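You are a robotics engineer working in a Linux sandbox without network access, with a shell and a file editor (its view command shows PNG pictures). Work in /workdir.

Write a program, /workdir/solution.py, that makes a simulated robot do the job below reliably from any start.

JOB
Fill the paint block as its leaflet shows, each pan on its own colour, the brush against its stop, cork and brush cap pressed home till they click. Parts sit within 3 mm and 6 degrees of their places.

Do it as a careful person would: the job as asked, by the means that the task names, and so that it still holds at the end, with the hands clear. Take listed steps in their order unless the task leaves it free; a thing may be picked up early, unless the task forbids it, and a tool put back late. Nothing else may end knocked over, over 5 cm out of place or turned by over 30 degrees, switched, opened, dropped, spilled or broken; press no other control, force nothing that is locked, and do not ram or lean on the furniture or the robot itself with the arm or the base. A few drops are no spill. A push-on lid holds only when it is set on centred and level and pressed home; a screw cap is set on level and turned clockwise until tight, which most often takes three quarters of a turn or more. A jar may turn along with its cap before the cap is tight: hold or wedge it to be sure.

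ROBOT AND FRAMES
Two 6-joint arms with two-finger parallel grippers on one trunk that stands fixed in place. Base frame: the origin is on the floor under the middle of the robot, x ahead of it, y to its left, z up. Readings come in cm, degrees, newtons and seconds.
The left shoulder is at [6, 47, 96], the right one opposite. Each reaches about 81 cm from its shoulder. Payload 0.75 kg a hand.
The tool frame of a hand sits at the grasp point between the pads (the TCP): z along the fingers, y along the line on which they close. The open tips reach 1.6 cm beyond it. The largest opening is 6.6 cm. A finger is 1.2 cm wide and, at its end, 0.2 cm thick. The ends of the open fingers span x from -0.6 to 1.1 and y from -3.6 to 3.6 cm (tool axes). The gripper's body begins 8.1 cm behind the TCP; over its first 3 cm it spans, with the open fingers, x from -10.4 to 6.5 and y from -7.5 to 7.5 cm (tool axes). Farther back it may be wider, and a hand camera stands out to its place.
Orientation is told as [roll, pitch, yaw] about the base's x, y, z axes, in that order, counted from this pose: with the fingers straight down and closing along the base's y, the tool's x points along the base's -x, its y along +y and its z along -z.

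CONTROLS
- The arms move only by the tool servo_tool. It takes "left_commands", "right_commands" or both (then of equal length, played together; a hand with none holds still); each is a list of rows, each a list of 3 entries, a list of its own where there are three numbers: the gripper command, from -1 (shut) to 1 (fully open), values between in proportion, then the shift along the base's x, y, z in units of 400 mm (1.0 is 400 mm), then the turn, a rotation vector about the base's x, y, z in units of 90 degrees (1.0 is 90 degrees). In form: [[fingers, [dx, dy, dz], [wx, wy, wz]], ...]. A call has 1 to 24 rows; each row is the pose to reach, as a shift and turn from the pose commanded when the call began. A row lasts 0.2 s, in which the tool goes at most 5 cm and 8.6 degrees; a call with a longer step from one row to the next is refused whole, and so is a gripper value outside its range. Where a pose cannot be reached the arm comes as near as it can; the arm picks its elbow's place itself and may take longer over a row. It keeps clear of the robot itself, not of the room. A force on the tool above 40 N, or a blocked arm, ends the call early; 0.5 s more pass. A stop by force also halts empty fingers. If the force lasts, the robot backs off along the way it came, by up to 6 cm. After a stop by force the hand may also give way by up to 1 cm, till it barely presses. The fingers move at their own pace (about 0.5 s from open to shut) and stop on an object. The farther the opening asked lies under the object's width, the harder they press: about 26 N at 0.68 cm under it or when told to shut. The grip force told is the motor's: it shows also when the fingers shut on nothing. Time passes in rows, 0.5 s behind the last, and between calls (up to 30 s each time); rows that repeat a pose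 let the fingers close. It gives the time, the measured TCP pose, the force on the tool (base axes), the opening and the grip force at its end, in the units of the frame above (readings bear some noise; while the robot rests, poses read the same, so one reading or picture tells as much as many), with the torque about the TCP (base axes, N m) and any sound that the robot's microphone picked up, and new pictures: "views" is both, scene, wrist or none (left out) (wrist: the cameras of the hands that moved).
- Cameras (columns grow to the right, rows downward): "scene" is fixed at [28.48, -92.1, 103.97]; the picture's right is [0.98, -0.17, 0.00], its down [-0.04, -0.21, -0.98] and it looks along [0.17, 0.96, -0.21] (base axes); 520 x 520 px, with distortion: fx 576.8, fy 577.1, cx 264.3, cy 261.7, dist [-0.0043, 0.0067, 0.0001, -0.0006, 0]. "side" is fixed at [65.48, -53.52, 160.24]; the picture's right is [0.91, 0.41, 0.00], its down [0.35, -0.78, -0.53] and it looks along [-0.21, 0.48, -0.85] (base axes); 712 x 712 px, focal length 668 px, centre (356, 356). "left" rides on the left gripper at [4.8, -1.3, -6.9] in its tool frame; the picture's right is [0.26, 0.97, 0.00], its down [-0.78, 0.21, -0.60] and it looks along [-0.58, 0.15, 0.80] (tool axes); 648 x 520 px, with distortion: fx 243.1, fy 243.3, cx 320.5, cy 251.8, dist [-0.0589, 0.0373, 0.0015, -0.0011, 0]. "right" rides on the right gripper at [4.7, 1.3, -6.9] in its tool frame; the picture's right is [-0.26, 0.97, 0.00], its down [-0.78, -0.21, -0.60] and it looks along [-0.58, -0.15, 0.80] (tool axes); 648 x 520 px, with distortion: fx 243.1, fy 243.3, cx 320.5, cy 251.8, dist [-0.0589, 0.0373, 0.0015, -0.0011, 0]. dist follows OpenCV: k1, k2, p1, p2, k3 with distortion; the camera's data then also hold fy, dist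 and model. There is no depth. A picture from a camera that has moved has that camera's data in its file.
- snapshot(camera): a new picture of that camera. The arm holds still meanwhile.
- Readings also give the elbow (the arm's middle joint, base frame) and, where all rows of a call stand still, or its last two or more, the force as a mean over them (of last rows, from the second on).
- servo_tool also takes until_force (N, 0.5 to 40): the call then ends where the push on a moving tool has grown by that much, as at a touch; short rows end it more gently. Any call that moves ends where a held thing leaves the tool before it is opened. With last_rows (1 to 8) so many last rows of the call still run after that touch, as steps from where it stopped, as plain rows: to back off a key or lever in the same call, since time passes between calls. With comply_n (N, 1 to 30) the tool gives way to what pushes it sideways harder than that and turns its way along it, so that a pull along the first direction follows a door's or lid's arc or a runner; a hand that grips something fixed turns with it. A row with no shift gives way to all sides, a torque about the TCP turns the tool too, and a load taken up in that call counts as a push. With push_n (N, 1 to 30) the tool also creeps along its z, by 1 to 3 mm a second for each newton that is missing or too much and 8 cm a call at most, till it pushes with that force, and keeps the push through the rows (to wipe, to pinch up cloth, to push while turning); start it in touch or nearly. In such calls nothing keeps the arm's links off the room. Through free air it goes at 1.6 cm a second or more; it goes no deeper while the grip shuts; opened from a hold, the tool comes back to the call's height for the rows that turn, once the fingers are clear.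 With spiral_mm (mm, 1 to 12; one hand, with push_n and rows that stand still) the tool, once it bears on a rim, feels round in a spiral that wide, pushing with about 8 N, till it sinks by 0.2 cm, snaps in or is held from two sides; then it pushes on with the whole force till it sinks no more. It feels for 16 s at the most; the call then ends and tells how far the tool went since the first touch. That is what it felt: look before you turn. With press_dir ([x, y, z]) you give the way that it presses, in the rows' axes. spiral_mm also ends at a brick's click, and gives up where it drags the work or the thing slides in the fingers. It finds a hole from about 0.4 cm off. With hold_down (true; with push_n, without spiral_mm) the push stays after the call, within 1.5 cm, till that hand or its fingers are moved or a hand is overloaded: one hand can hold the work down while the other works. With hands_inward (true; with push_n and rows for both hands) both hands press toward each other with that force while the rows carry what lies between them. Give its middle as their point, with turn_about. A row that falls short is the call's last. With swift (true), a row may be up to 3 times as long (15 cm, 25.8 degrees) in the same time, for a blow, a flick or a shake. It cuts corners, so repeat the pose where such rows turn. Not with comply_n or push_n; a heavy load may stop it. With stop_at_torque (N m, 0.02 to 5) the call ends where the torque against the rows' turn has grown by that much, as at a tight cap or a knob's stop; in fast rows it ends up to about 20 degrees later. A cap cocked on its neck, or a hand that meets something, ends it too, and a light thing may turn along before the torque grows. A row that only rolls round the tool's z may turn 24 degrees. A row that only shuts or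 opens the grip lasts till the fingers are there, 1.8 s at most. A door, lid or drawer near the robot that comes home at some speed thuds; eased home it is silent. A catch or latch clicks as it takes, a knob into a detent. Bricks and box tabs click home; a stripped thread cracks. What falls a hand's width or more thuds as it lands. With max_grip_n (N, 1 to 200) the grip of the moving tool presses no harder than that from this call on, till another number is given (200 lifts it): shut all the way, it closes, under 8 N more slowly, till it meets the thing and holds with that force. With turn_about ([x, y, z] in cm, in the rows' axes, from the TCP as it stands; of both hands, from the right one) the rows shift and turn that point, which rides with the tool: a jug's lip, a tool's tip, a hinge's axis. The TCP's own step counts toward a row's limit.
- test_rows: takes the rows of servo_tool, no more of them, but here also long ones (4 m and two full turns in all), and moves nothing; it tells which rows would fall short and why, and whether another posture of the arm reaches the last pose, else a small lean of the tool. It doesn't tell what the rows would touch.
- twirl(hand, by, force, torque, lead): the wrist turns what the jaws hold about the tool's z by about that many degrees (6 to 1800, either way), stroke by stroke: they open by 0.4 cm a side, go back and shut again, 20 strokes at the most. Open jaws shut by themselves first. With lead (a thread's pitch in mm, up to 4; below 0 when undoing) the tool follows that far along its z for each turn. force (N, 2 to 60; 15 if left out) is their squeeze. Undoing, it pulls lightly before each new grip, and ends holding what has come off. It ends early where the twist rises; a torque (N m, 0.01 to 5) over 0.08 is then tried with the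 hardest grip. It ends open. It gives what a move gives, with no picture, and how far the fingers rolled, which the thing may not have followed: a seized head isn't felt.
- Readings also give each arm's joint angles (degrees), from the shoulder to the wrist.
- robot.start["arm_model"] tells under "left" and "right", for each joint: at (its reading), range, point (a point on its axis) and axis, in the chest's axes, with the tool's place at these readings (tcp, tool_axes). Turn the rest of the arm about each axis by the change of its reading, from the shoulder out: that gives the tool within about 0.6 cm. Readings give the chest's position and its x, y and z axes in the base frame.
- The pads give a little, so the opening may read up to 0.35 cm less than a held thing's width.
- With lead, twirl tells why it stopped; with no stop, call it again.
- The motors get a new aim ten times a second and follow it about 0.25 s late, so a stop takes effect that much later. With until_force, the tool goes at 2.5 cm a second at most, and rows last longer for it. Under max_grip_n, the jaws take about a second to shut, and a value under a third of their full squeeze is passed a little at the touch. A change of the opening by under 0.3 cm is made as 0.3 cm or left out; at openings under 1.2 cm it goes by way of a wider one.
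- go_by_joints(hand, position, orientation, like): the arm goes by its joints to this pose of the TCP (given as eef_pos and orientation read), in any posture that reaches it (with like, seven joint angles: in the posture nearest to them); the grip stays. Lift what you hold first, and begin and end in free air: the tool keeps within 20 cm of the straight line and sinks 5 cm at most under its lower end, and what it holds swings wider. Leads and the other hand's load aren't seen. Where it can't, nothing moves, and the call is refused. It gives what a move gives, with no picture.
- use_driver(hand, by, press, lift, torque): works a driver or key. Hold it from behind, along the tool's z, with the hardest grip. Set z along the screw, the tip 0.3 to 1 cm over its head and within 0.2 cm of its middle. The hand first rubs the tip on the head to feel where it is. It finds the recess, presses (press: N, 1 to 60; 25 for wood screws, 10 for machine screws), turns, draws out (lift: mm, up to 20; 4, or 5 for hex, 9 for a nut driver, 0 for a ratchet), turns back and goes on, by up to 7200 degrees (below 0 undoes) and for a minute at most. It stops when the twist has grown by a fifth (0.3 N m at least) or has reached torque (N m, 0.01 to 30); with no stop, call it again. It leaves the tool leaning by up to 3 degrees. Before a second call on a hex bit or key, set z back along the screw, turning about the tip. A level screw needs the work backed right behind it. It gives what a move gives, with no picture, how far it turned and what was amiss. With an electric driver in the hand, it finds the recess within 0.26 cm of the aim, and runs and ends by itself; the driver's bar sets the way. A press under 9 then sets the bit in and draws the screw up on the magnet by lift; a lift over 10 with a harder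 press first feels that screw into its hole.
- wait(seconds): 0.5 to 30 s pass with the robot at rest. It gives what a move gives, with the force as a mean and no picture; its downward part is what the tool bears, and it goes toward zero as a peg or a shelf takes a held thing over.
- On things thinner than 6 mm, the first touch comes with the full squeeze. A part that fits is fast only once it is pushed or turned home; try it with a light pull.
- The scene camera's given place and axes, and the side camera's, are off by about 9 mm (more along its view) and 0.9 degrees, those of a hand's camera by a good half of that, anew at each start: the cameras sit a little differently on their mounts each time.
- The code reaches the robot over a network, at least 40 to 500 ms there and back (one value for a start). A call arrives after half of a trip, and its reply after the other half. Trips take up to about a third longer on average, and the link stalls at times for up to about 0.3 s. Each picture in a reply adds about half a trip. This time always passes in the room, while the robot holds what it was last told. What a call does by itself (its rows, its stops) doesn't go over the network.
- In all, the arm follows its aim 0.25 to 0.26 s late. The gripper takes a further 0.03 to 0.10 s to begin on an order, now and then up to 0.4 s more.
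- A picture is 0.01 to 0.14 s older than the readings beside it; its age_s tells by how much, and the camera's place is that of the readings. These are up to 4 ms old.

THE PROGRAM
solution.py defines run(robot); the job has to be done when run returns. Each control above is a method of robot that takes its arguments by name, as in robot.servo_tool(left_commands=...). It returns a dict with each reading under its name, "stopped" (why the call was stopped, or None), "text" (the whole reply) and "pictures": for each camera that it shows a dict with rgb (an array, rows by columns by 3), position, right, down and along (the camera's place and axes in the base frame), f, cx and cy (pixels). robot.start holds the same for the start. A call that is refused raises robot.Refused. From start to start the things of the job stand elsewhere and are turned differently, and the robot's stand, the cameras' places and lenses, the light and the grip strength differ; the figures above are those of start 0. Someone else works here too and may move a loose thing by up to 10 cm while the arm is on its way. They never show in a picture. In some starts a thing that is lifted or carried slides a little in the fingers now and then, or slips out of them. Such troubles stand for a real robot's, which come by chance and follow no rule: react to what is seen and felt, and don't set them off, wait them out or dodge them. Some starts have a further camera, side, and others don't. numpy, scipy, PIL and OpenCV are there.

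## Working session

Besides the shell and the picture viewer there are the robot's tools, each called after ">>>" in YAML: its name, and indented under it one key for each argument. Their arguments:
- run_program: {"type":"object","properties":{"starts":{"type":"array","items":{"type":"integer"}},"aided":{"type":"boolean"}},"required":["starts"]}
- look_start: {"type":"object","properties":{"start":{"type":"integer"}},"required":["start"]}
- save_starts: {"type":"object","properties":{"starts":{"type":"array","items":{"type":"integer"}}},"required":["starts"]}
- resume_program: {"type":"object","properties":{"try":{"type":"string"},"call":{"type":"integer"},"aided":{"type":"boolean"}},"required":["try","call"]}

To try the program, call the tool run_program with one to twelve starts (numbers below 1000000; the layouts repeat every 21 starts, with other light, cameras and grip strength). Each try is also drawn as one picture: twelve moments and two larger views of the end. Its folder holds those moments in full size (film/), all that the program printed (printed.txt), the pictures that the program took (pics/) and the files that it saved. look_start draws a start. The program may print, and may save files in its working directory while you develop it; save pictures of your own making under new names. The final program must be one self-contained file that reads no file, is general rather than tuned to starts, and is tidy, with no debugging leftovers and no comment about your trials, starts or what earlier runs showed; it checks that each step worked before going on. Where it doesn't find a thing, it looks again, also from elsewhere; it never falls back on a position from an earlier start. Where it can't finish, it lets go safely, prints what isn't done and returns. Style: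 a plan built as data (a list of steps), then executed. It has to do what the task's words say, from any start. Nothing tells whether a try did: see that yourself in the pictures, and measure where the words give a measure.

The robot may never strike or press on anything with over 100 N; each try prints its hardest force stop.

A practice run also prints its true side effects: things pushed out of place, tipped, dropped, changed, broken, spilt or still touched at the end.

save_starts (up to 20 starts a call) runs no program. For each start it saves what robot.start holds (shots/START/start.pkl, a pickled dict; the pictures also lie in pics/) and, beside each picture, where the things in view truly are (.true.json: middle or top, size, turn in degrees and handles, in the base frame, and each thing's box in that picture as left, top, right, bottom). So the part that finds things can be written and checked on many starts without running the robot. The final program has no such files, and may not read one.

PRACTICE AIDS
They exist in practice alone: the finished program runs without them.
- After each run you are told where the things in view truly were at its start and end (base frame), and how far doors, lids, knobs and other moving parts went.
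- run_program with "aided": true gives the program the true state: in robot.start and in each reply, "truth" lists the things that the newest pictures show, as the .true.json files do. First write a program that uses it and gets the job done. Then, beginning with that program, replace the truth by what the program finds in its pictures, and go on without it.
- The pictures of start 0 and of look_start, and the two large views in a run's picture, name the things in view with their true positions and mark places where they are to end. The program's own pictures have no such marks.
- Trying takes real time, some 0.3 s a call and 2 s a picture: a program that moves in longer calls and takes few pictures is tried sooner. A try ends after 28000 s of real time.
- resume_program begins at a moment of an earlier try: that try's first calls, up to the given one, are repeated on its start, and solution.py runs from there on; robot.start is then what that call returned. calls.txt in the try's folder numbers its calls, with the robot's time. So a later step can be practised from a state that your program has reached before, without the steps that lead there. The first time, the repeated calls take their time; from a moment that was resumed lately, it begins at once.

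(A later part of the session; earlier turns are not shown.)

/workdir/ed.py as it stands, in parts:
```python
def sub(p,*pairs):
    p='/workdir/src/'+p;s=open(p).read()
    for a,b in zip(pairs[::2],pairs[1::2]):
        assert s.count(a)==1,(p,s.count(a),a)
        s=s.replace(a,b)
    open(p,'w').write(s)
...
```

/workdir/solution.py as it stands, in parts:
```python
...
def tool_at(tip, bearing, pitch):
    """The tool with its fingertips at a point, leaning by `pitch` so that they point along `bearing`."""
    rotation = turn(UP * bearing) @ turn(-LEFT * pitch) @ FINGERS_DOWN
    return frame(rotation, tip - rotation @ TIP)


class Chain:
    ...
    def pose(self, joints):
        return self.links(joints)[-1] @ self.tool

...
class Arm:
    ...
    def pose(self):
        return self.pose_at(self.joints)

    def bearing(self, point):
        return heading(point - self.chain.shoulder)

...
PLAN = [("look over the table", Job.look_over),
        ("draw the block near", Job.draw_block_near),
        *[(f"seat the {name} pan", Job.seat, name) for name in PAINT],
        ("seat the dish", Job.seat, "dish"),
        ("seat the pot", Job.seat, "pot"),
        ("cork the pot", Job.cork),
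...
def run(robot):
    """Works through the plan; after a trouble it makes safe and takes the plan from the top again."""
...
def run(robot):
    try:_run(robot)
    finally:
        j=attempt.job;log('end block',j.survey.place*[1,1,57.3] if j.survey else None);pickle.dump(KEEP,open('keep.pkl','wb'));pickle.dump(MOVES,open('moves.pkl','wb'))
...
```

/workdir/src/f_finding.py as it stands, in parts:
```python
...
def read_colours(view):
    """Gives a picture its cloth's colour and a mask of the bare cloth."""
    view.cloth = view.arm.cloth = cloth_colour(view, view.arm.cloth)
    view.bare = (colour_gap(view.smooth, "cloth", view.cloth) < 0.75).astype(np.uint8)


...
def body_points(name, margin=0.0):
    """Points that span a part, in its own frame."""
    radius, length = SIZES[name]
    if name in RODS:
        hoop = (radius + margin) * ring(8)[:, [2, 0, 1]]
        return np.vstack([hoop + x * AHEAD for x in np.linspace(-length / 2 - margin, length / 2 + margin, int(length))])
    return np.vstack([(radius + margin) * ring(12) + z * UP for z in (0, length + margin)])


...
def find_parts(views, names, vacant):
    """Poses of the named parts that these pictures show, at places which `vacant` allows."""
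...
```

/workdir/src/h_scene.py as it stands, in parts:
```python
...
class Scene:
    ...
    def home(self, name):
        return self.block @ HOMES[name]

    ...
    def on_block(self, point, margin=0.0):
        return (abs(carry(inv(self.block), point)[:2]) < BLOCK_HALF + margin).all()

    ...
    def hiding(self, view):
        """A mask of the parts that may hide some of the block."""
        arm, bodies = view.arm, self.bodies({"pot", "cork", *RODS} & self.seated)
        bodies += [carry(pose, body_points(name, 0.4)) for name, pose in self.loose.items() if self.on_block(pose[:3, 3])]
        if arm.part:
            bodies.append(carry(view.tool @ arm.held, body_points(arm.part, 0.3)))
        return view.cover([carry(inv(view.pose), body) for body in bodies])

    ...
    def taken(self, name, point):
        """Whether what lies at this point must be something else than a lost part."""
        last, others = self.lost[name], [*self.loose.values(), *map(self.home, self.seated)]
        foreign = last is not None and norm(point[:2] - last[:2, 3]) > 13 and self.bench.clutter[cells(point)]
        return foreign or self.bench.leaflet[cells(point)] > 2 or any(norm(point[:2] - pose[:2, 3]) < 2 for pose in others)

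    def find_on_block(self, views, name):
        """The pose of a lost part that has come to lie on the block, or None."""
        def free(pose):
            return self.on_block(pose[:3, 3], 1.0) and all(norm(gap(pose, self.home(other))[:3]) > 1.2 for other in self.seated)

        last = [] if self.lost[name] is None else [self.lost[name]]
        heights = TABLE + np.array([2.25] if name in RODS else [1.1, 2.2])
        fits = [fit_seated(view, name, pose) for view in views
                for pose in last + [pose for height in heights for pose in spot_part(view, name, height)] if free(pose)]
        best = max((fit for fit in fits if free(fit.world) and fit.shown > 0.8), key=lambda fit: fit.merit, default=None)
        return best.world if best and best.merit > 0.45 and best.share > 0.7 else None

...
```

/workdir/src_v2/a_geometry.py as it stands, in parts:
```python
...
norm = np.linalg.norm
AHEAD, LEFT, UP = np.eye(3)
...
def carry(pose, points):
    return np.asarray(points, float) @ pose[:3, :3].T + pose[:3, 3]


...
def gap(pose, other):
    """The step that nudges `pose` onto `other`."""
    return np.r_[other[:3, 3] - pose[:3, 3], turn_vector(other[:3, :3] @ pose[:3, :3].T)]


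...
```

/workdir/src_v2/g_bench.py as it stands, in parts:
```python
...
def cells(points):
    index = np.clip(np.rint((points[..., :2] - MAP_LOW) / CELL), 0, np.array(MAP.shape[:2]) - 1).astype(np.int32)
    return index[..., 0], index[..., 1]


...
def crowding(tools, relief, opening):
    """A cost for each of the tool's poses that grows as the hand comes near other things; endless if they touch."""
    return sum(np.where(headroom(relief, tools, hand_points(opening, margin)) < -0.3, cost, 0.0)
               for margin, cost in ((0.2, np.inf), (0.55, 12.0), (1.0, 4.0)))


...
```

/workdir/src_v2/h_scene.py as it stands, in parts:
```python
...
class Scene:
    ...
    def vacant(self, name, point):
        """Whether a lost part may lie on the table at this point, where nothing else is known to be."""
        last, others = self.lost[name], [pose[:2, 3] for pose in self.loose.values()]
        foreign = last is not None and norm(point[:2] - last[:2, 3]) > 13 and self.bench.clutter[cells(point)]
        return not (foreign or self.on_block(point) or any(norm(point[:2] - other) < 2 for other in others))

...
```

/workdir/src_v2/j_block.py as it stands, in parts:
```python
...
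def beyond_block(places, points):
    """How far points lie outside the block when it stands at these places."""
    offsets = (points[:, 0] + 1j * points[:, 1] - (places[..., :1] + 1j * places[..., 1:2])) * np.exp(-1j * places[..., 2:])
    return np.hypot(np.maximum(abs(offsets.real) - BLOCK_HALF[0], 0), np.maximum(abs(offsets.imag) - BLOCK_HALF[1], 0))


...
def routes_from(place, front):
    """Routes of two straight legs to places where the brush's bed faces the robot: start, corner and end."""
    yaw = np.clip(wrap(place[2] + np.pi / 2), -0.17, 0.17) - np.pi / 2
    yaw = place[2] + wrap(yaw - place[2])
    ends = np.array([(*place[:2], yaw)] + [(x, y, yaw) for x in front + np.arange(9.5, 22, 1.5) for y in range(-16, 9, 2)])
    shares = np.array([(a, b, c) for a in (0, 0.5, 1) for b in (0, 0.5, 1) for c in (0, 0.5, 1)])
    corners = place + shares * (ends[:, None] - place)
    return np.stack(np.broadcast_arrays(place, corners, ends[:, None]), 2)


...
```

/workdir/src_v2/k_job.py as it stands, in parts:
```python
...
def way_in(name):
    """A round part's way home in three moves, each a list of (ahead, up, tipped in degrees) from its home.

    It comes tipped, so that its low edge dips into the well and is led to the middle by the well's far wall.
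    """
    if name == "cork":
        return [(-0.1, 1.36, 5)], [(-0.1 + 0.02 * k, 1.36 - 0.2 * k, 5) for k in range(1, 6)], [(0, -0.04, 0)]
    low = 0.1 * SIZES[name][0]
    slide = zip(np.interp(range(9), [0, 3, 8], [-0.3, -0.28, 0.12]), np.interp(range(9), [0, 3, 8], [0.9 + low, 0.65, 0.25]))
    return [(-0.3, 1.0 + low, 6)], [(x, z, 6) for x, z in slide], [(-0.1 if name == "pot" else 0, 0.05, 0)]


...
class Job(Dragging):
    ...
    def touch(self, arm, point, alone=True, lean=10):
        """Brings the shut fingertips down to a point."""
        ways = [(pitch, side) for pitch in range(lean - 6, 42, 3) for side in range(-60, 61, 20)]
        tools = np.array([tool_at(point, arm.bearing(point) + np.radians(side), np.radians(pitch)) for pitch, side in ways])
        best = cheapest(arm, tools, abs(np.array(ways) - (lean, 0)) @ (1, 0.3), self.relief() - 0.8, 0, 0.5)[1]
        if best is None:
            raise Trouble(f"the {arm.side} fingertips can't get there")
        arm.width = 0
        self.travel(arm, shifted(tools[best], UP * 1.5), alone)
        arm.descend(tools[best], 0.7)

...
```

```bash
cd /workdir && rm -rf src_v3 && cp -r src src_v3 && python build.py && awk 'length>120{print FILENAME":"FNR": "length}' src/*.py; python -m pyflakes solution.py 2>&1 | head; cat src/a_geometry.py src/b_kit.py src/d_arm.py
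```

```text
src/f_finding.py:172: 121
src/g_bench.py:94: 121
src/h_scene.py:179: 122
src/h_scene.py:239: 123
src/h_scene.py:244: 128
src/h_scene.py:250: 121
src/h_scene.py:257: 125
src/j_block.py:10: 124
src/j_block.py:23: 123
src/k_job.py:11: 125
src/k_job.py:89: 124
python3.13: No module named pyflakes
import copy
from itertools import product

import cv2
import numpy as np
from scipy.linalg import block_diag
from scipy.optimize import linear_sum_assignment
from scipy.spatial.transform import Rotation

inv = np.linalg.inv
norm = np.linalg.norm
AHEAD, LEFT, UP = np.eye(3)


# ---------------------------------------------------------------- geometry (cm, radians)

def unit(v):
    return np.asarray(v, float) / np.maximum(norm(v, axis=-1, keepdims=True), 1e-12)


def turn(vector):
    return cv2.Rodrigues(np.asarray(vector, float))[0]


def turn_vector(rotation):
    return Rotation.from_matrix(rotation[:3, :3]).as_rotvec()


def frame(rotation=np.eye(3), origin=(0, 0, 0)):
    pose = np.eye(4)
    pose[:3, :3] = rotation
    pose[:3, 3] = origin
    return pose


def flat(x, y, z, yaw=0.0):
    return frame(turn(UP * yaw), (x, y, z))


def shifted(poses, shift):
    return frame(origin=shift) @ poses


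def carry(pose, points):
    return np.asarray(points, float) @ pose[:3, :3].T + pose[:3, 3]


def nudged(pose, step):
    """The pose after a shift and a turn about its origin, both in the parent's axes."""
    return frame(turn(step[3:]) @ pose[:3, :3], pose[:3, 3] + step[:3])


def gap(pose, other):
    """The step that nudges `pose` onto `other`."""
    return np.r_[other[:3, 3] - pose[:3, 3], turn_vector(other[:3, :3] @ pose[:3, :3].T)]


def heading(vector):
    return np.arctan2(vector[1], vector[0])


def along(angle):
    return np.array([np.cos(angle), np.sin(angle), 0.0])


def wrap(angle):
    return (angle + np.pi) % (2 * np.pi) - np.pi


def angle_between(a, b):
    return np.arccos(np.clip(unit(a) @ unit(b), -1, 1))


def swing(a, b):
    """The smallest rotation that takes direction a to direction b."""
    return turn(unit(np.cross(a, b)) * angle_between(a, b))


def ring(count):
    angles = np.arange(count) * 2 * np.pi / count
    return np.c_[np.cos(angles), np.sin(angles), np.zeros(count)]


def box_corners(low, high):
    return np.array([[x, y, z] for x in (low[0], high[0]) for y in (low[1], high[1])
                     for z in (low[2], high[2])], float)


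def upright(matrix):
    """The rotation nearest to a matrix."""
    u, _, v = np.linalg.svd(matrix)
    return u @ v


def tilt(pose):
    return angle_between(pose[:3, 2], UP)
# ---------------------------------------------------------------- the kit, as its leaflet shows it

TABLE = 74.0
BLOCK_HALF = np.array([10.0, 8.2])
BLOCK_HEIGHT = 1.6
WELL_DEPTH = 0.7

# Colours as they look where the table's cloth looks like CLOTH.
CLOTH = np.array([160.0, 183.0, 200.0])
WOOD = np.array([250.0, 205.0, 140.0])
WHITE = np.array([280.0, 277.0, 270.0])
PAINT = {"red": (232, 83, 77), "orange": (280, 175, 105), "yellow": (280, 250, 105),
         "blue": (103, 135, 215), "purple": (146, 98, 185), "pink": (280, 197, 216),
         "black": (90, 87, 86), "brown": (159, 115, 88), "green": (114, 177, 103)}
COLOURS = dict(PAINT, cloth=CLOTH, dish=(240, 236, 226), pot=(65, 125, 116), cork=(238, 187, 112),
               brush=(146, 146, 90), ferrule=(225, 222, 220), bristles=(180, 110, 72), cap=(245, 210, 105),
               white=WHITE)
DARKEST = {"cloth": 0.5, "dish": 0.6, "pot": 0.25, "brush": 0.6, "ferrule": 0.55, "bristles": 0.55, "cap": 0.4,
           "white": 0.6}
BRIGHTEST = {"cap": 1.7}
LENIENCE = {"ferrule": 0.5, "bristles": 0.7, "cap": 0.6}

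# Round parts stand on a foot (radius, height); rods lie on their side (radius, length).
CAPPED = "capped brush"
SIZES = {**{name: (1.4, 1.6) for name in PAINT}, "dish": (2.4, 1.8), "pot": (2.0, 4.2), "cork": (2.0, 2.2),
         "brush": (0.65, 12.6), "cap": (0.65, 4.2), CAPPED: (0.65, 13.8)}
PARTS = [name for name in SIZES if name != CAPPED]
BRUSHES, RODS = ("brush", CAPPED), ("brush", CAPPED, "cap")

# The height of a rod's axis over the table, and its doubt: the brush may lie on its rest or beside it.
LYING = {"brush": (1.15, 0.3), CAPPED: (0.65, 0.04), "cap": (0.65, 0.04)}

BRUSH_TIP, CAP_MOUTH = 6.3 * AHEAD, -2.1 * AHEAD

# Wells in the block's frame, whose origin is the middle of its top: x, y, radius.
WELLS = {name: (1.6 - 4.4 * (i % 3), 5.6 - 4.4 * (i // 3), 1.45) for i, name in enumerate(PAINT)}
WELLS.update(dish=(6.6, -1.6, 2.45), pot=(6.6, 5.0, 2.05))

# The brush's bed along the block's edge: its stop and its two pairs of pegs.
BED = -6.7
FITTINGS = [box_corners((-7.2, BED - 0.8, 0), (-6.6, BED + 0.8, 1.0))] + [
    box_corners((x - 0.3, BED - 1.1, 0), (x + 0.3, BED + 1.1, 0.62)) for x in (-4.8, 4.8)]

# Where each part belongs. The brush's x points to its tip, the cap's to its closed end.
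HOMES = {name: flat(x, y, -WELL_DEPTH) for name, (x, y, _) in WELLS.items()}
HOMES.update({"cork": shifted(HOMES["pot"], UP * 3.24), "cap": flat(4.5, BED, 0.65),
              **{name: flat(-0.3, BED, 0.65) for name in BRUSHES}})
# ---------------------------------------------------------------- the arms

JOINTS = [0, 1, 3, 4, 5, 6]
FINGERS_DOWN = np.diag([-1.0, 1.0, -1.0])

# How far each joint sags for each cm that the upper arm, the forearm and the hand stand out.
SAG = np.radians([[0, 0, 0], [0.88, 0.63, 0.16], [0, 0.43, 0.22], [0, 0, 0], [0, 0, 0.27], [0, 0, 0]]) / 30
PLAY = np.radians([0.1, 0.17, 0.35, 0.14, 0.17, 0.14])  # half of each joint's friction band, with no load
PLAY_PER_SAG = np.array([0, 0.54, 0, 0, 0, 0])
STIFFNESS = 100 * np.array([43, 265, 227, 10.4, 37.1, 10.4])    # of each joint, N cm per radian
SPAN = 60.6                                             # from the shoulder to the wrist, stretched out
WRIST, TIP = np.array([0.0, 0.0, -20.0]), np.array([0.25, 0.0, 1.6])    # in the tool's frame
OPEN = 6.6


class Trouble(Exception):
    """A step did not come out as meant."""


def tool_at(tip, bearing, pitch):
    """The tool with its fingertips at a point, leaning by `pitch` so that they point along `bearing`."""
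    rotation = turn(UP * bearing) @ turn(-LEFT * pitch) @ FINGERS_DOWN
    return frame(rotation, tip - rotation @ TIP)


class Chain:
    """An arm's kinematics as its motors read them."""

    def __init__(self, start, side):
        model = start["arm_model"][side]
        chest = frame(np.array(start["chest axes"]).T, start["chest position"])
        self.home = np.radians(model["at"])[JOINTS]
        self.range = np.radians(model["range"])[JOINTS]
        self.points = carry(chest, model["point"])[JOINTS]
        self.axes = unit(np.array(model["axis"])[JOINTS] @ chest[:3, :3].T)
        self.tool = chest @ frame(upright(np.array(model["tool_axes"]).T), model["tcp"])
        self.shoulder = self.points[1]

    def links(self, joints):
        links = [np.eye(4)]
        for axis, point, angle in zip(self.axes, self.points, joints - self.home):
            rotation = turn(axis * angle)
            links.append(links[-1] @ frame(rotation, point - rotation @ point))
        return np.array(links)

    def pose(self, joints):
        return self.links(joints)[-1] @ self.tool

    def motion(self, joints):
        """The tool's pose, and the step that it makes for each joint's turn."""
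        links = self.links(joints)
        tool = links[-1] @ self.tool
        axes = np.einsum("nij,nj->ni", links[:-1, :3, :3], self.axes)
        points = np.einsum("nij,nj->ni", links[:-1, :3, :3], self.points) + links[:-1, :3, 3]
        return tool, np.hstack([np.cross(axes, tool[:3, 3] - points), axes]).T

    def lead(self, joints, ways=0):
        """How far the aim lies from the joints when they have come to rest from turning these ways (1, -1 or 0)."""
        links = self.links(joints)
        bends = [carry(links[k], self.points[k]) for k in (1, 2, 4)] + [carry(links[-1], self.tool[:3, 3])]
        sag = SAG @ np.diff(bends, axis=0) @ np.cross(links[1][:3, :3] @ self.axes[1], UP)
        return ways * (PLAY + PLAY_PER_SAG * abs(sag)) - sag

    def solve(self, pose, joints):
        """The joint angles near `joints` that give this pose, or None."""
        for _ in range(40):
            tool, jacobian = self.motion(joints)
            step = np.linalg.lstsq(jacobian, gap(tool, pose), rcond=None)[0]
            joints = joints + step * min(1.0, 0.3 / max(abs(step).max(), 1e-9))
            if abs(step).max() < 1e-4:
                return joints
        return None

    def posture(self, pose):
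        """The elbow-up joint angles for a pose, or None."""
        bearing = heading(carry(pose, WRIST) - self.shoulder)
        roll = wrap(bearing + np.pi / 2 - heading(pose[:3, 1]))
        mirror = np.sign(self.axes[0, 2])
        joints = self.solve(pose, np.array([mirror * bearing, 0.8, 1.0, 0.0, 1.1, mirror * roll]))
        return None if joints is None else wrap(joints)

    def allows(self, joints, with_room):
        """Whether the joints are within their ranges and the wrist is bent, with room to move on if asked for."""
        margin = np.radians([5, 0.5, 5, 8, 5, 8] if with_room else [2, 0.5, 2, 2, 2, 2])
        return (joints is not None and joints[4] > (0.25 if with_room else 0.12)
                and ((self.range[:, 0] + margin < joints) & (joints < self.range[:, 1] - margin)).all())


class Arm:
    """One arm. Its poses are true ones: readings corrected by what its camera has shown."""

    def __init__(self, robot, side):
        self.robot, self.side = robot, side
        self.chain = Chain(robot.start, side)
        self.errors = np.zeros(18)                      # of the joints, at the tool, at the shoulder
        self.joints = self.chain.home
        self.aim = self.joints + 0.75 * self.chain.lead(self.joints)
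        self.drift = np.zeros(6)                        # of the aim, beyond what weight and friction explain
        self.width = OPEN
        self.reply = robot.start
        self.mount = self.drawn_mount = inv(self.chain.tool) @ View(robot.start["pictures"][side]).pose
        self.cloth = CLOTH                              # as its camera last showed it
        self.part, self.held = None, None               # what it holds, and that part's pose in the tool's frame
        self.hold = None                                # the tool's pose in that part's frame when it was taken
        self.parked = self.clicked = False

    def reading(self, name):
        return self.reply[f"{self.side}_{name}"]

    def footing(self, errors):
        shoulder = frame(origin=self.chain.shoulder)
        return nudged(shoulder, errors[12:]) @ inv(shoulder)

    def pose_at(self, joints, errors=None):
        errors = self.errors if errors is None else errors
        return self.footing(errors) @ self.chain.pose(joints + errors[:6]) @ nudged(np.eye(4), errors[6:12])

    @property
    def pose(self):
        return self.pose_at(self.joints)

    def bearing(self, point):
        return heading(point - self.chain.shoulder)

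    def spare(self, poses):
        """How much farther the wrist could go with ease; under the shoulder's height, its joint ends sooner."""
        wrist = inv(nudged(np.eye(4), self.errors[6:12])) @ np.r_[WRIST, 1]
        line = (poses @ wrist)[..., :3] - self.chain.shoulder - self.errors[12:15]
        return SPAN * np.cos(np.maximum(0.23, 0.2 - np.arcsin(unit(line)[..., 2]))) - norm(line, axis=-1)

    def lean_for(self, points):
        """About how many degrees the tool has to lean outward to reach the table at these points."""
        leans, shoulder = np.arange(0, 61, 5), self.chain.shoulder
        tools = np.array([tool_at((shoulder[0] + 66, shoulder[1], TABLE + 1.5), 0, lean) for lean in np.radians(leans)])
        return np.interp(norm(points[..., :2] - shoulder[:2], axis=-1), 66 + self.spare(tools), leans, right=90)

    def within_reach(self, pose):
        """The pose, drawn toward the shoulder as far as need be."""
        return shifted(pose, along(self.bearing(carry(pose, WRIST))) * min(0.0, self.spare(pose) + 0.5))

    def joints_for(self, pose, near=None):
        """Readings at which the tool truly has this pose, or None."""
        if self.spare(pose) < -1.3:
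            return None
        bare = inv(self.footing(self.errors)) @ pose @ inv(nudged(np.eye(4), self.errors[6:12]))
        joints = self.chain.posture(bare) if near is None else self.chain.solve(bare, near + self.errors[:6])
        return joints - self.errors[:6] if self.chain.allows(joints, near is None) else None

    def through(self, poses, joints=None):
        """Joint angles that lead through the poses, one after the other."""
        path = [self.joints if joints is None else joints]
        for pose in poses:
            path.append(self.joints_for(pose, path[-1]))
            if path[-1] is None:
                raise Trouble(f"the {self.side} arm can't reach there")
        return path[1:]

    def line(self, goal, step, joints=None):
        """Joint angles along a straight line to the goal."""
        start = self.pose if joints is None else self.pose_at(joints)
        whole = gap(start, goal)
        count = int(np.ceil(max(norm(whole[:3]) / step, norm(whole[3:]) / (0.04 * step), 1)))
        return self.through([nudged(start, whole * k / count) for k in range(1, count + 1)], joints)

    def aims_for(self, path):
        """Aims that lead each joint by its friction, so that the arm itself keeps to the path."""
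        aims, joints, lead = [self.aim], self.joints, self.aim - self.joints
        for goal in path:
            moves = abs(goal - joints) > np.radians(0.05)
            lead = np.where(moves, self.chain.lead(goal, np.sign(goal - joints)) + self.drift, lead)
            joints = np.where(moves, goal, joints)
            last, step = aims[-1], joints + lead - aims[-1]
            way = gap(self.chain.pose(last), self.chain.pose(last + step))
            count = int(np.ceil(max(norm(way[:3]) / 4.6, norm(way[3:]) / 0.135, 1e-3)))
            aims += [last + step * k / count for k in range(1, count + 1)]
        return aims[1:]

    def commands(self, aims):
        origin = self.chain.pose(self.aim)
        steps = [gap(origin, self.chain.pose(aim)) for aim in aims]
        return {f"{self.side}_commands": [[float(self.width / OPEN * 2 - 1), (step[:3] / 40).tolist(),
                                           (step[3:] / (np.pi / 2)).tolist()] for step in steps]}

    def follow(self, path, rest=1, look=False, free=True):
        """Runs along joint angles, through `free` air or not, and takes a picture at the end if asked to."""
        before, aims = ([self.joints] + path)[max(len(path) - 3, 0)], self.aims_for(path)
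        aims += aims[-1:] * rest
        self.parked = False
        while aims:
            batch, aims = aims[:24], aims[24:]
            reply = self.robot.servo_tool(**self.commands(batch), views="wrist" if look and not aims else "none")
            self.note(reply, batch[-1])
            if reply["stopped"]:
                raise Trouble(f"the {self.side} arm stopped: {reply['stopped']}")
        if free:
            meant = path[-1] - before
            surplus = self.aim - self.joints - self.chain.lead(self.joints, np.sign(meant))
            self.drift += np.clip(abs(meant) / np.radians(4), 0.0, 0.12) * (surplus - self.drift)

    def note(self, reply, aim):
        self.reply = reply
        self.clicked |= any(sound in reply["text"] for sound in ("snap", "click"))
        rotation = Rotation.from_euler("xyz", self.reading("orientation"), degrees=True).as_matrix()
        rough = np.radians(self.reading("joint angles"))[JOINTS]
        fine = self.chain.solve(frame(rotation @ FINGERS_DOWN, self.reading("eef_pos")), rough)
        self.joints = rough if fine is None else fine
        if reply["stopped"] or "out of reach" in reply["text"]:
            force = np.array(self.reading("contact_force")) * (not reply["stopped"])
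            aim = self.aim_to_press(-force, self.joints) - 0.25 * self.chain.lead(self.joints)
        self.aim = aim

    def move(self, goal, step, **options):
        self.follow(self.line(goal, step), **options)

    def reach(self, goal, step, tolerance, tries):
        """Moves to a pose, and tries again while the fingertips end too far off."""
        for _ in range(tries):
            self.move(goal, step)
            if norm(carry(self.pose, TIP) - carry(goal, TIP)) < tolerance:
                return

    def descend(self, goal, pause):
        """Comes down on a pose, with a pause at a height over it to set the aim right."""
        self.reach(shifted(goal, UP * pause), 0.6, 0.4, 2)
        self.reach(goal, 0.35, 0.35, 2)

    def lift(self, height, **options):
        pose = self.pose
        first = self.line(self.within_reach(shifted(pose, UP * min(height, 1.0))), 0.5)
        self.follow(first + self.line(self.within_reach(shifted(pose, UP * height)), 1.5, first[-1]), **options)

    def grip(self, width, **options):
        """Sets the fingers and tells the opening that they come to."""
        self.width = min(width, OPEN)
        self.follow([self.joints], rest=3, free=False, **options)
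        return self.reading("grip_width")

    def aim_to_press(self, force, joints):
        """The aim that lies past these joint angles by as much as a force at the fingertips bends the arm."""
        tool, jacobian = self.chain.motion(joints)
        bend = np.r_[force, np.cross(tool[:3, :3] @ TIP, force)] @ jacobian / STIFFNESS
        return joints + self.chain.lead(joints) + self.drift + bend


def press(forces, anchors=()):
    """Lets each arm press with about its force (N, base axes), from its anchor (joint angles) or from where it is."""
    goals = {arm: arm.aim_to_press(force, dict(anchors).get(arm, arm.joints)) for arm, force in forces.items()}
    commands = {}
    for arm, goal in goals.items():
        commands.update(arm.commands([arm.aim + (goal - arm.aim) * min(1, k / 6) for k in range(1, 9)]))
    reply = next(iter(forces)).robot.servo_tool(**commands, views="none")
    for arm, goal in goals.items():
        arm.note(reply, goal)
```

```bash
cd /workdir && cat src/c_vision.py src/g_bench.py; cat build.py
```

```text
# ---------------------------------------------------------------- pictures and edge fitting

class View:
    """A picture with its lens, its camera's pose and a mask of what is hidden in it."""

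    def __init__(self, data):
        self.rgb = np.asarray(data["rgb"], np.float32)
        self.smooth = cv2.GaussianBlur(self.rgb, (0, 0), 0.7)
        self.focal = np.array([data["f"], data.get("fy", data["f"])])
        self.centre = np.array([data["cx"], data["cy"]])
        self.dist = np.array(data.get("dist", np.zeros(5)), float)
        self.pose = frame(upright(np.array([data["right"], data["down"], data["along"]]).T), data["position"])
        self.hidden = np.zeros(self.rgb.shape[:2], np.uint8)
        self.keenness = 0.8                             # how many pixels an edge may lie off its true place

    def tints(self):
        """The same view with light and shade taken out."""
        view = copy.copy(self)
        view.rgb, view.smooth = [1500 * (image + 5) / (image + 5).sum(-1, keepdims=True)
                                 for image in (self.rgb, self.smooth)]
        view.keenness = 1.3
        return view

    def project(self, points):
        """Pixels of points given in the camera's frame."""
        xy = np.clip(points[..., :2] / np.maximum(points[..., 2:], 0.3), -2.5, 2.5)
        x, y = xy[..., 0], xy[..., 1]
        k1, k2, p1, p2, k3 = self.dist
        r2 = x * x + y * y
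        radial = 1 + r2 * (k1 + r2 * (k2 + r2 * k3))
        bent = np.stack([x * radial + 2 * p1 * x * y + p2 * (r2 + 2 * x * x),
                         y * radial + 2 * p2 * x * y + p1 * (r2 + 2 * y * y)], -1)
        return bent * self.focal + self.centre

    def pixels(self, world_points):
        return self.project(carry(inv(self.pose), world_points))

    def clear(self, pixels, mask=None):
        """Which pixels lie inside the picture and are not hidden."""
        height, width = self.hidden.shape
        u, v = np.rint(pixels[..., 0]).astype(int), np.rint(pixels[..., 1]).astype(int)
        inside = (u > 2) & (u < width - 3) & (v > 2) & (v < height - 3)
        hidden = self.hidden if mask is None else self.hidden | mask
        return inside & (hidden[np.clip(v, 0, height - 1), np.clip(u, 0, width - 1)] == 0)

    def cover(self, hulls, margin=3):
        """A mask of the convex bodies whose corners are given in the camera's frame."""
        mask = np.zeros_like(self.hidden)
        for points in hulls:
            if (points[:, 2] > 0.5).any():
                outline = cv2.convexHull(np.rint(self.project(points)).astype(np.int32))
                cv2.fillConvexPoly(mask, outline, 1)
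        return cv2.dilate(mask, np.ones((2 * margin + 1,) * 2, np.uint8))

    def from_above(self, low, high, height, step):
        """The plane at `height` as a map (rows along x, columns along y), and where it was seen."""
        x, y = np.meshgrid(np.arange(low[0], high[0], step), np.arange(low[1], high[1], step), indexing="ij")
        pixels = self.pixels(np.stack([x, y, np.full(x.shape, height)], -1))
        return sample(self.smooth, pixels), self.clear(pixels)


def sample(image, pixels):
    grid = pixels.astype(np.float32).reshape(len(pixels), -1, 2)
    values = cv2.remap(image, grid, None, cv2.INTER_LINEAR, borderMode=cv2.BORDER_REPLICATE)
    return values.reshape(pixels.shape[:-1] + image.shape[2:])


# An edge table has one row for each point on a body's outline: the point, the outline's direction,
# a direction across it, and the way the colour changes going across (zeros where any change will do).

def edges(points, tangents, across, change):
    return np.hstack([np.broadcast_to(part, np.shape(points))
                      for part in (points, tangents, across, unit(change))])


def circle_edges(centre, radius, change, count=32, across=None):
    out = ring(count)
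    return edges(centre + radius * out, np.cross(UP, out), out if across is None else across, change)


def line_edges(start, end, across, change, count):
    share = (np.arange(count)[:, None] + 0.5) / count
    start, end = np.asarray(start, float), np.asarray(end, float)
    return edges(start + (end - start) * share, unit(end - start), across, change)


def drawn(view, pose, table):
    """Where an edge table falls in the picture: pixels and normals."""
    points = carry(pose, table[:, :3])
    pixels = view.project(points)
    tangents = unit(view.project(points + 0.01 * table[:, 3:6] @ pose[:3, :3].T) - pixels)
    across = view.project(points + 0.01 * table[:, 6:9] @ pose[:3, :3].T) - pixels
    normals = np.c_[-tangents[:, 1], tangents[:, 0]]
    return pixels, normals * np.where((normals * across).sum(1) < 0, -1, 1)[:, None]


def strength(slopes, change):
    """How well colour slopes (..., point, rgb) agree with the expected changes."""
    return np.where(change.any(1), (slopes * change).sum(-1), norm(slopes, axis=-1))


def find_edges(view, pixels, normals, change, reach):
    """The offset along each normal of the best edge within reach, and whether there is one."""
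    offsets = np.arange(-reach - 1, reach + 1.01, 0.5)
    profile = sample(view.smooth, pixels + normals * offsets[:, None, None])
    slope = strength(profile[2:] - profile[:-2], change)
    middle = offsets[2:-2, None]
    peaks = (slope[1:-1] >= slope[:-2]) & (slope[1:-1] > slope[2:]) & (slope[1:-1] > 6)
    merit = peaks * np.minimum(slope[1:-1], 40) * np.exp(-(middle / reach) ** 2)
    best, each = merit.argmax(0), np.arange(len(pixels))
    before, peak, after = slope[best, each], slope[best + 1, each], slope[best + 2, each]
    between = 0.25 * (before - after) / np.minimum(before - 2 * peak + after, -1e-6)
    return middle[best, 0] + np.clip(between, -0.5, 0.5), peaks[best, each]


def best_of(view, poses, table, mask=None, blur=1.5):
    """The pose (camera's frame) among `poses` at which the picture shows the edges best."""
    image = cv2.GaussianBlur(view.rgb, (0, 0), blur)
    normals = drawn(view, poses[len(poses) // 2], table)[1]
    pixels = view.project(table[:, :3] @ poses[:, :3, :3].transpose(0, 2, 1) + poses[:, None, :3, 3])
    slopes = sample(image, pixels + blur * normals) - sample(image, pixels - blur * normals)
    merit = np.clip(strength(slopes, table[:, 9:]), -15, 45) - 5
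    return poses[(merit * view.clear(pixels, mask)).sum(1).argmax()]


class Fit:
    """A body's pose in a camera's frame, fitted to the edges of a picture.

    `outline` gives the edge table for an eye at a point of the body's frame. `spread` has a column
    for each way in which the body may lie off `expected`, as long as its usual amount.
    """

    def __init__(self, view, outline, expected, spread, reaches, start=None, mask=None):
        self.pose = expected if start is None else start
        self.covariance = spread @ spread.T
        self.sought, self.shown = 0, 0.0                # the outline's points in view, as a number and a share
        self.share = self.loose_share = 0.0             # the share of those with an edge right on them, or near
        amounts = np.linalg.lstsq(spread, gap(expected, self.pose), rcond=None)[0]
        for reach in reaches:
            table = outline(inv(self.pose)[:3, 3])
            pixels, normals = drawn(view, self.pose, table)
            shown = view.clear(pixels, mask)
            if shown.sum() < 10:
                self.share = self.loose_share = 0.0
                return
            self.sought, self.shown = shown.sum(), shown.mean()
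            table, pixels, normals = table[shown], pixels[shown], normals[shown]
            offsets, found = find_edges(view, pixels, normals, table[:, 9:], reach)
            marks = pixels + normals * offsets[:, None]

            def misses(a):
                pose = nudged(expected, spread @ a)
                return ((view.project(carry(pose, table[:, :3])) - marks) * normals).sum(1)

            for _ in range(3):
                miss = misses(amounts)
                slopes = np.array([(misses(amounts + 0.01 * e) - miss) / 0.01 for e in np.eye(len(amounts))])
                noise = 0.2 * reach
                weights = found / (noise ** 2 + miss ** 2) / 2
                normal = (slopes * weights) @ slopes.T + np.eye(len(amounts))
                amounts = amounts - np.linalg.solve(normal, (slopes * weights) @ miss + amounts)
            self.pose = nudged(expected, spread @ amounts)
            self.share, self.loose_share = [np.mean(found & (abs(misses(amounts)) < k * view.keenness)) for k in (1, 2)]
            self.covariance = spread @ inv(normal) @ spread.T


def spread_of(axes, shifts, turns):
    """Freedom to shift along and turn about the columns of `axes` (cm and degrees)."""
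    spread = np.zeros((6, 6))
    spread[:3, :3] = axes * shifts
    spread[3:, 3:] = axes * np.radians(turns)
    return spread


def swept(pose, axes, reaches, steps):
    """The pose shifted over a grid along the columns of `axes`."""
    lines = [np.arange(-np.ceil(r / s), np.ceil(r / s) + 1) * s for r, s in zip(reaches, steps)]
    shifts = np.stack(np.meshgrid(*lines), -1).reshape(-1, len(lines)) @ axes.T
    poses = np.tile(pose, (len(shifts), 1, 1))
    poses[:, :3, 3] += shifts
    return poses


# ---------------------------------------------------------------- outlines

BRIGHTER = np.ones(3)
GREENER = np.array([0.0, 1.0, -0.15])
YELLOWER = np.array([0.0, 1.0, -0.35])
ANY = np.zeros(3)
BLEED = 0.0035                                          # the angle by which a bright ground eats into a dark rod's tint


def finger_corners(opening):
    """For each finger: a point up its back, the two corners of its tip, a point up its far edge."""
    corners = np.array([[1.26, 1.12, -0.84], [0.76, 0.06, 1.66], [-0.24, 0.01, 1.56], [-1.62, 0.38, -2.44]])
    return [(corners + (0, opening / 2, 0)) * (1, side, 1) for side in (-1, 1)]


def finger_outline(opening):
    table = []
    for side, (back, near, far, edge) in zip((-1, 1), finger_corners(opening)):
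        table += [line_edges(back, near + 0.08 * (back - near), (1, 0, 1), BRIGHTER, 20),
                  line_edges(near + 0.15 * (far - near), far + 0.15 * (near - far), (0, -side, 1), BRIGHTER, 10),
                  line_edges(far + 0.05 * (edge - far), edge, (-1, -side, 0), BRIGHTER, 20)]
    return np.vstack(table)


def block_outline(eye, filled=()):
    """The block's top, with its empty wells and the low parts that sit in the others."""
    corners = np.array([[-1, -1, 0], [1, -1, 0], [1, 1, 0], [-1, 1, 0]]) * np.r_[BLOCK_HALF, 0]
    table = [line_edges(a, b, np.cross(b - a, UP), (-1, -0.3, 0.2), 40)
             for a, b in zip(corners, np.roll(corners, -1, 0))]
    for name, (x, y, radius) in WELLS.items():
        centre, foot = np.array([x, y, 0]), HOMES[name][:3, 3]
        if name in filled:
            if name != "pot":
                table.append(round_outline(name, eye - foot)[:40 if name in PAINT else 48:2] + np.r_[foot, [0] * 9])
            continue
        rim = circle_edges(centre, radius - 0.015, BRIGHTER, int(20 * radius))
        table.append(rim[((eye - rim[:, :3]) * rim[:, 6:9]).sum(1) < 0])
        if name in PAINT:
            spot = circle_edges(centre - 0.68 * UP, 0.97, 0.9 * WOOD - PAINT[name], 16)
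            exits = spot[:, :3] + (eye - spot[:, :3]) * 0.68 / (eye[2] + 0.68)
            table.append(spot[norm(exits - centre, axis=1) < radius - 0.2])
    return np.vstack(table)


def facing(table, eye, least):
    """The rows of a ring of edges where the wall faces the eye (or, for `least` below 0, away from it)."""
    lean = (unit(table[:, :3] * (1, 1, 0)) * unit(eye - table[:, :3])).sum(1)
    return table[lean > least] if least > 0 else table[lean < -least]


def round_outline(name, eye, sunk=False):
    """The edges of a round part, in a frame at the middle of its foot."""
    if name in PAINT:
        paint = WHITE - PAINT[name]
        table = [circle_edges(1.6 * UP, 1.265, paint, 40),
                 facing(circle_edges(1.6 * UP, 1.405, (-0.5, -0.5, -0.6), 32), eye, -0.05),
                 facing(circle_edges(1.42 * UP, 1.4, paint, 32, UP), eye, 0.25)]
        if not sunk:
            table.append(facing(circle_edges(0.75 * UP, 1.4, -paint, 48, UP), eye, 0.25))
    elif name == "dish":
        table = [circle_edges(1.8 * UP, 2.09, BRIGHTER, 48), circle_edges(1.8 * UP, 2.4, -BRIGHTER, 48)]
    elif name == "pot":
        table = [circle_edges(4.2 * UP, 1.7, BRIGHTER, 64),
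                 facing(circle_edges(4.2 * UP, 2.0, ANY, 24), eye, -0.05)]
    else:
        table = [facing(circle_edges(2.2 * UP, 1.99, ANY, 64), eye, -0.02),
                 facing(circle_edges(2.2 * UP, 1.99, -BRIGHTER, 32), eye, 0.2),
                 facing(circle_edges(1.1 * UP, 1.99, ANY, 48, UP), eye, 0.2)]
    return np.vstack(table)


def flank_edges(profile, eye, change, density=3):
    """The two sides of a body turned about x from a profile of (x, radius) points."""
    towards, table = unit(eye * (0, 1, 1)), []
    profile = [(x, radius - BLEED * norm(eye - x * AHEAD)) for x, radius in profile]
    for (x0, r0), (x1, r1) in zip(profile[:-1], profile[1:]):
        slope = (r1 - r0) / (x1 - x0)
        cosine = (r0 + slope * (eye[0] - x0)) / norm(eye[1:])
        for side in (-1, 1) if abs(cosine) < 1 else ():
            out = cosine * towards + side * np.sqrt(1 - cosine ** 2) * np.cross(AHEAD, towards)
            table.append(line_edges(x0 * AHEAD + r0 * out, x1 * AHEAD + r1 * out, out - slope * AHEAD,
                                    change, int(np.ceil(density * np.hypot(x1 - x0, r1 - r0)))))
    return np.vstack(table + [np.zeros((0, 12))])


def hoop_edges(x, radius, eye, change, count, side=1):
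    """The half of a hoop about x that is turned to the eye (side 1) or away from it (side -1)."""
    towards, angles = side * unit(eye * (0, 1, 1)), np.linspace(-1, 1, count)[:, None]
    out = np.cos(angles) * towards + np.sin(angles) * np.cross(AHEAD, towards)
    return edges(x * AHEAD + radius * out, np.cross(AHEAD, out), AHEAD, change)


def dome_edges(x, radius, eye, change, end):
    """The outline of a half ball at x that closes the end (1 or -1) of a rod."""
    sight, radius = unit(eye - x * AHEAD), radius - BLEED * norm(eye - x * AHEAD)
    side, angles = unit(np.cross(AHEAD, sight)), np.linspace(-1.2, 1.2, 10)[:, None]
    out = np.cos(angles) * end * np.cross(sight, side) + np.sin(angles) * side
    return edges(x * AHEAD + radius * out, np.cross(sight, out), out, change)


# Rods are fitted to tints. There the handle and the cap are greener, and the bristles less green, than all around.

def bristle_outline(eye, density=10):
    return flank_edges([(4.25, 0.42), (4.9, 0.43), (5.5, 0.34), (6.2, 0.12)], eye, GREENER, density)


def brush_outline(eye, capped):
    """The brush, in a frame at its middle with x toward its tip."""
    table = [flank_edges([(-5.65, 0.62), (2.8, 0.67)], eye, -GREENER), dome_edges(-5.8, 0.62, eye, -GREENER, -1)]
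    if capped:
        table += [flank_edges([(2.9, 0.64), (6.6, 0.64)], eye, -GREENER), hoop_edges(2.7, 0.65, eye, (1, 0, -1), 10)]
    else:
        table += [bristle_outline(eye, 3), hoop_edges(2.8, 0.5 if eye[0] > 2.8 else 0.65, eye, -GREENER, 8),
                  hoop_edges(4.2, 0.39 if eye[0] > 4.2 else 0.48, eye, (1, -0.5, -0.5), 8)]
    return np.vstack(table)


def cap_outline(eye):
    """The cap, in a frame at its middle with x toward its closed end."""
    table = [flank_edges([(-2.05, 0.65), (1.9, 0.65)], eye, -YELLOWER)] * 2
    for end, radius in ((-1, 0.62), (1, 0.55)):
        table.append(hoop_edges(2.1 * end, radius, eye, -end * YELLOWER, 10, -1 if end * eye[0] > 2.1 else 1))
    return np.vstack(table)


def part_outline(name, eye):
    if name in BRUSHES:
        return brush_outline(eye, name == CAPPED)
    return cap_outline(eye) if name == "cap" else round_outline(name, eye)
# ---------------------------------------------------------------- a map of the table

CELL = 0.25
MAP_LOW, MAP_HIGH = np.array([20.0, -70.0]), np.array([92.0, 56.0])
MAP = np.stack(np.meshgrid(*map(np.arange, MAP_LOW, MAP_HIGH, [CELL] * 2), [TABLE], indexing="ij"), -1)[:, :, 0]
CLUTTER = 2.5                                           # the height taken for whatever is not known
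LEAFLET_SLOPE = 2.3


def cells(points):
    index = np.clip(np.rint((points[..., :2] - MAP_LOW) / CELL), 0, np.array(MAP.shape[:2]) - 1).astype(np.int32)
    return index[..., 0], index[..., 1]


def disc(radius):
    return cv2.getStructuringElement(cv2.MORPH_ELLIPSE, (2 * round(radius / CELL) + 1,) * 2)


def grown(layer, radius):
    return cv2.dilate(layer.astype(np.float32), disc(radius))


def room_in(free):
    """How far each cell is from the nearest one that is not free."""
    return cv2.distanceTransform(free.astype(np.uint8), cv2.DIST_L2, 5) * CELL


def relief_of(bodies):
    """The heights over the table of convex bodies, each given by points that span it."""
    heights = np.zeros(MAP.shape[:2], np.float32)
    for points in sorted(bodies, key=lambda points: points[:, 2].max()):
        outline = cv2.convexHull(np.stack(cells(points)[::-1], -1))
        cv2.fillConvexPoly(heights, outline, float(points[:, 2].max() - TABLE))
    return heights


def headroom(relief, tools, points):
    """How far the lowest of a hand's points stays above a relief, for each of the tool's poses."""
    world = points @ np.swapaxes(tools[..., :3, :3], -1, -2) + tools[..., None, :3, 3]
    return (world[..., 2] - TABLE - relief[cells(world)]).min(-1)


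def paper_white(colours, cloth):
    ratios = np.log((colours + 1) / np.minimum(COLOURS["dish"] * cloth / CLOTH, 255))
    return (np.ptp(ratios, axis=-1) < 0.12) & (ratios.mean(-1) > -0.45)


class Bench:
    """Where the table's cloth is free of everything but the kit, and how high the other things stand."""

    def __init__(self, views, kit):
        seen, bare, white = np.zeros((3,) + MAP.shape[:2])
        for view in views:
            pixels = view.pixels(MAP)
            shown = view.clear(pixels) & (norm(MAP - view.pose[:3, 3], axis=-1) < 48)
            seen += shown
            bare += shown * sample(view.bare.astype(np.float32), pixels)
            white += shown * paper_white(sample(view.smooth, pixels), view.cloth)
        kit = relief_of(kit)
        paper = (white > 0.4 * seen) & (grown(kit, 0.5) == 0)
        _, labels, stats, _ = cv2.connectedComponentsWithStats(
            cv2.morphologyEx(paper.astype(np.uint8), cv2.MORPH_OPEN, disc(0.5)))
        paper = (stats[:, cv2.CC_STAT_WIDTH] * CELL > 12)[labels] & (labels > 0) & (MAP[..., 0] > 50)
        self.leaflet = np.maximum.accumulate(paper).cumsum(0).astype(np.float32) * CELL * LEAFLET_SLOPE
        cloth = (bare > 0.3 * seen) | (grown(kit, 1.5) > 0) | (grown(kit, 3.0) > CLUTTER)
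        self.cloth = (cv2.morphologyEx(cloth.astype(np.uint8), cv2.MORPH_CLOSE, disc(0.75)) > 0) & (self.leaflet == 0)
        self.front = np.percentile(MAP[..., 0][bare > 0.5 * seen + 0.5], 1)
        self.cloth &= MAP[..., 0] > self.front
        self.clutter = ~self.cloth & (MAP[..., 0] > self.front + 1.5)


def hand_points(opening, margin=0.0):
    """Points on the fingers, the gripper's body and its cameras, in the tool's frame."""
    points = []
    for rise in (0, 0.4, 0.8, 1.3, 2, 3, 4.5, 6.5):
        xs = np.linspace(-0.24 - 0.35 * rise - margin, 0.76 + 0.2 * rise + margin, 4)
        ys = opening / 2 + np.array([0, 0.25 + 0.42 * rise + margin])
        points += [(x, side * y, TIP[2] - rise) for x in xs for y in ys for side in (-1, 1)]
    points += [(x, y, -7.8 + margin) for x in (-3.5, 0, 3.5) for y in np.linspace(-7.5, 7.5, 7)]
    points += [(x, y, z + margin) for y in (-2.5, 0, 2.5)
               for x, z in ((-10.7 - margin, -11), (-10.7 - margin, -7.8), (-7, -7.8), (5.3, -6.2), (6.5, -7.8))]
    return np.array(points)


def crowding(tools, relief, opening):
    """A cost for each of the tool's poses that grows as the hand comes near other things; endless if they touch."""
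    return sum(np.where(headroom(relief, tools, hand_points(opening, margin)) < -0.3, cost, 0.0)
               for margin, cost in ((0.2, np.inf), (0.55, 12.0), (1.0, 4.0)))


def cheapest(arm, tools, costs, relief, opening, reserve=0.0):
    """Of these poses of the tool, the cheapest that the arm reaches with its hand clear: its cost and index."""
    spare = arm.spare(tools)
    costs = np.where(spare > reserve, costs + 30 * np.maximum(0.2 - spare, 0) + crowding(tools, relief, opening), np.inf)
    reached = (k for k in np.argsort(costs) if costs[k] < np.inf and arm.joints_for(tools[k]) is not None)
    best = next(reached, None)
    return (np.inf, None) if best is None else (costs[best], best)
import sys,glob
parts=[open(f).read().rstrip('\n') for f in sorted(glob.glob('/workdir/src/*.py'))]
if len(sys.argv)>1:
    parts+= [open(f).read() for f in sys.argv[1:]]
open('/workdir/solution.py','w').write('\n\n\n'.join(parts).rstrip('\n')+'\n')
```

```bash
cd /workdir && python - <<'E'
from ed import *
sub('f_finding.py','''        return np.vstack([hoop + x * AHEAD for x in np.linspace(-length / 2 - margin, length / 2 + margin, int(length))])
''','''        return np.vstack([hoop + x * AHEAD for x in np.linspace(-1, 1, int(length)) * (length / 2 + margin)])
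''')
sub('g_bench.py','''    costs = np.where(spare > reserve, costs + 30 * np.maximum(0.2 - spare, 0) + crowding(tools, relief, opening), np.inf)
''','''    costs = costs + 30 * np.maximum(0.2 - spare, 0) + crowding(tools, relief, opening)
    costs = np.where(spare > reserve, costs, np.inf)
''')
sub('h_scene.py','''        bodies += [carry(pose, body_points(name, 0.4)) for name, pose in self.loose.items() if self.on_block(pose[:3, 3])]
''','''        bodies += [carry(pose, body_points(name, 0.4)) for name, pose in self.loose.items()
                   if self.on_block(pose[:3, 3])]
''','''        return foreign or self.bench.leaflet[cells(point)] > 2 or any(norm(point[:2] - pose[:2, 3]) < 2 for pose in others)
''','''        occupied = any(norm(point[:2] - pose[:2, 3]) < 2 for pose in others)
        return foreign or occupied or self.bench.leaflet[cells(point)] > 2
''','''            return self.on_block(pose[:3, 3], 1.0) and all(norm(gap(pose, self.home(other))[:3]) > 1.2 for other in self.seated)
''','''            apart = all(norm(gap(pose, self.home(other))[:3]) > 1.2 for other in self.seated)
            return apart and self.on_block(pose[:3, 3], 1.0)
''','''        best = max((fit for fit in fits if free(fit.world) and fit.shown > 0.8), key=lambda fit: fit.merit, default=None)
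''','''        fits = [fit for fit in fits if free(fit.world) and fit.shown > 0.8]
        best = max(fits, key=lambda fit: fit.merit, default=None)
''','''        for view in views:
            read_colours(view)
        found = find_parts(views, list(self.lost), lambda name, point: not (self.on_block(point) or self.taken(name, point)))
''','''        def vacant(name, point):
            return not (self.on_block(point) or self.taken(name, point))

        for view in views:
            read_colours(view)
        found = find_parts(views, list(self.lost), vacant)
''')
sub('j_block.py','''    offsets = (points[:, 0] + 1j * points[:, 1] - (places[..., :1] + 1j * places[..., 1:2])) * np.exp(-1j * places[..., 2:])
''','''    offsets = points[:, 0] + 1j * points[:, 1] - (places[..., :1] + 1j * places[..., 1:2])
    offsets = offsets * np.exp(-1j * places[..., 2:])
''','''    ends = np.array([(*place[:2], yaw)] + [(x, y, yaw) for x in front + np.arange(9.5, 22, 1.5) for y in range(-16, 9, 2)])
''','''    ends = np.array([(*place[:2], yaw), *product(front + np.arange(9.5, 22, 1.5), range(-16, 9, 2), [yaw])])
''','''    shares = np.array([(a, b, c) for a in (0, 0.5, 1) for b in (0, 0.5, 1) for c in (0, 0.5, 1)])
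''','''    shares = np.array(list(product((0, 0.5, 1), repeat=3)))
''')
sub('k_job.py','''    slide = zip(np.interp(range(9), [0, 3, 8], [-0.3, -0.28, 0.12]), np.interp(range(9), [0, 3, 8], [0.9 + low, 0.65, 0.25]))
''','''    slide = zip(*[np.interp(range(9), [0, 3, 8], knots) for knots in ([-0.3, -0.28, 0.12], [0.9 + low, 0.65, 0.25])])
''','''        tools = np.array([tool_at(point, arm.bearing(point) + np.radians(side), np.radians(pitch)) for pitch, side in ways])
''','''        tools = np.array([tool_at(point, arm.bearing(point) + side, pitch) for pitch, side in np.radians(ways)])
''')
sub('a_geometry.py','''import copy
''','''"""Fills a travel paint block with its pans, dish, pot, cork, brush and brush cap, by the hands' cameras.

The job is the list PLAN at the end of the file; run() works through it.
"""
import copy
''')
E
python build.py && awk 'length>120{print FILENAME":"FNR": "length}' src/*.py
python - <<'E'
import ast,re,collections
src=open('/workdir/solution.py').read();t=ast.parse(src)
used=collections.Counter()
for n in ast.walk(t):
    if isinstance(n,ast.Name) and isinstance(n.ctx,ast.Load):used[n.id]+=1
    if isinstance(n,ast.Attribute) and isinstance(n.ctx,ast.Load):used[n.attr]+=1
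for n in ast.walk(t):
    if isinstance(n,(ast.FunctionDef,ast.ClassDef)) and not used[n.name] and n.name!='__init__':print('unused def',n.name)
    if isinstance(n,ast.Name) and isinstance(n.ctx,ast.Store) and not used[n.id] and n.id!='_':print('unused name',n.id,n.lineno)
    if isinstance(n,ast.Attribute) and isinstance(n.ctx,ast.Store) and not used[n.attr]:print('unused attr',n.attr,n.lineno)
# per-function unused locals and args
for f in ast.walk(t):
    if isinstance(f,ast.FunctionDef):
        loads={n.id for n in ast.walk(f) if isinstance(n,ast.Name) and isinstance(n.ctx,ast.Load)}
        for n in ast.walk(f):
            if isinstance(n,ast.Name) and isinstance(n.ctx,ast.Store) and n.id not in loads and n.id!='_':print('local',f.name,n.id)
        for a in f.args.args:
            if a.arg not in loads:print('arg',f.name,a.arg)
E
ls shots | head -50; ls shots/0 shots/0/pics; cat lib.py | head -60
```

```text
unused def swing
unused def run
arg feel self
arg guide self
0
1
10
11
12
13
14
15
16
17
18
19
2
20
21
22
23
24
25
26
27
28
29
3
30
31
32
33
34
35
36
37
38
39
4
5
6
7
8
9
shots/0:
pics
start.pkl

shots/0/pics:
000_left.json
000_left.png
000_left.true.json
000_right.json
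000_right.png
000_right.true.json
000_scene.json
000_scene.png
000_scene.true.json
000_side.json
000_side.png
000_side.true.json
import glob,pickle,json,time,sys
for _f in sorted(glob.glob('/workdir/src/*.py')):
    exec(compile(open(_f).read(),_f,'exec'))
from mont import mont
np.set_printoptions(precision=2,suppress=True,linewidth=200)
def dg(x): return np.r_[x[:3],np.degrees(x[3:])]
def truth_of(i): return {t['name']:t for f in glob.glob(f'/workdir/shots/{i}/pics/*.true.json') for t in json.load(open(f))['things']}
def overlay(view,items,scale=1,crop=None):
    im=np.clip(view.rgb,0,255).astype(np.uint8)[:,:,::-1]
    x0,y0,x1,y1=crop or (0,0,im.shape[1],im.shape[0])
    x0=max(0,int(x0));y0=max(0,int(y0))
    im=cv2.resize(im[y0:int(y1),x0:int(x1)],None,fx=scale,fy=scale,interpolation=cv2.INTER_CUBIC)
    for pose,table,col in items:
        px=view.project(carry(pose,table[:,:3]))
        for u in px[view.clear(px)]: cv2.circle(im,tuple(np.round((u-[x0,y0]+.5)*scale-.5).astype(int)),1,col,-1)
    return im
```

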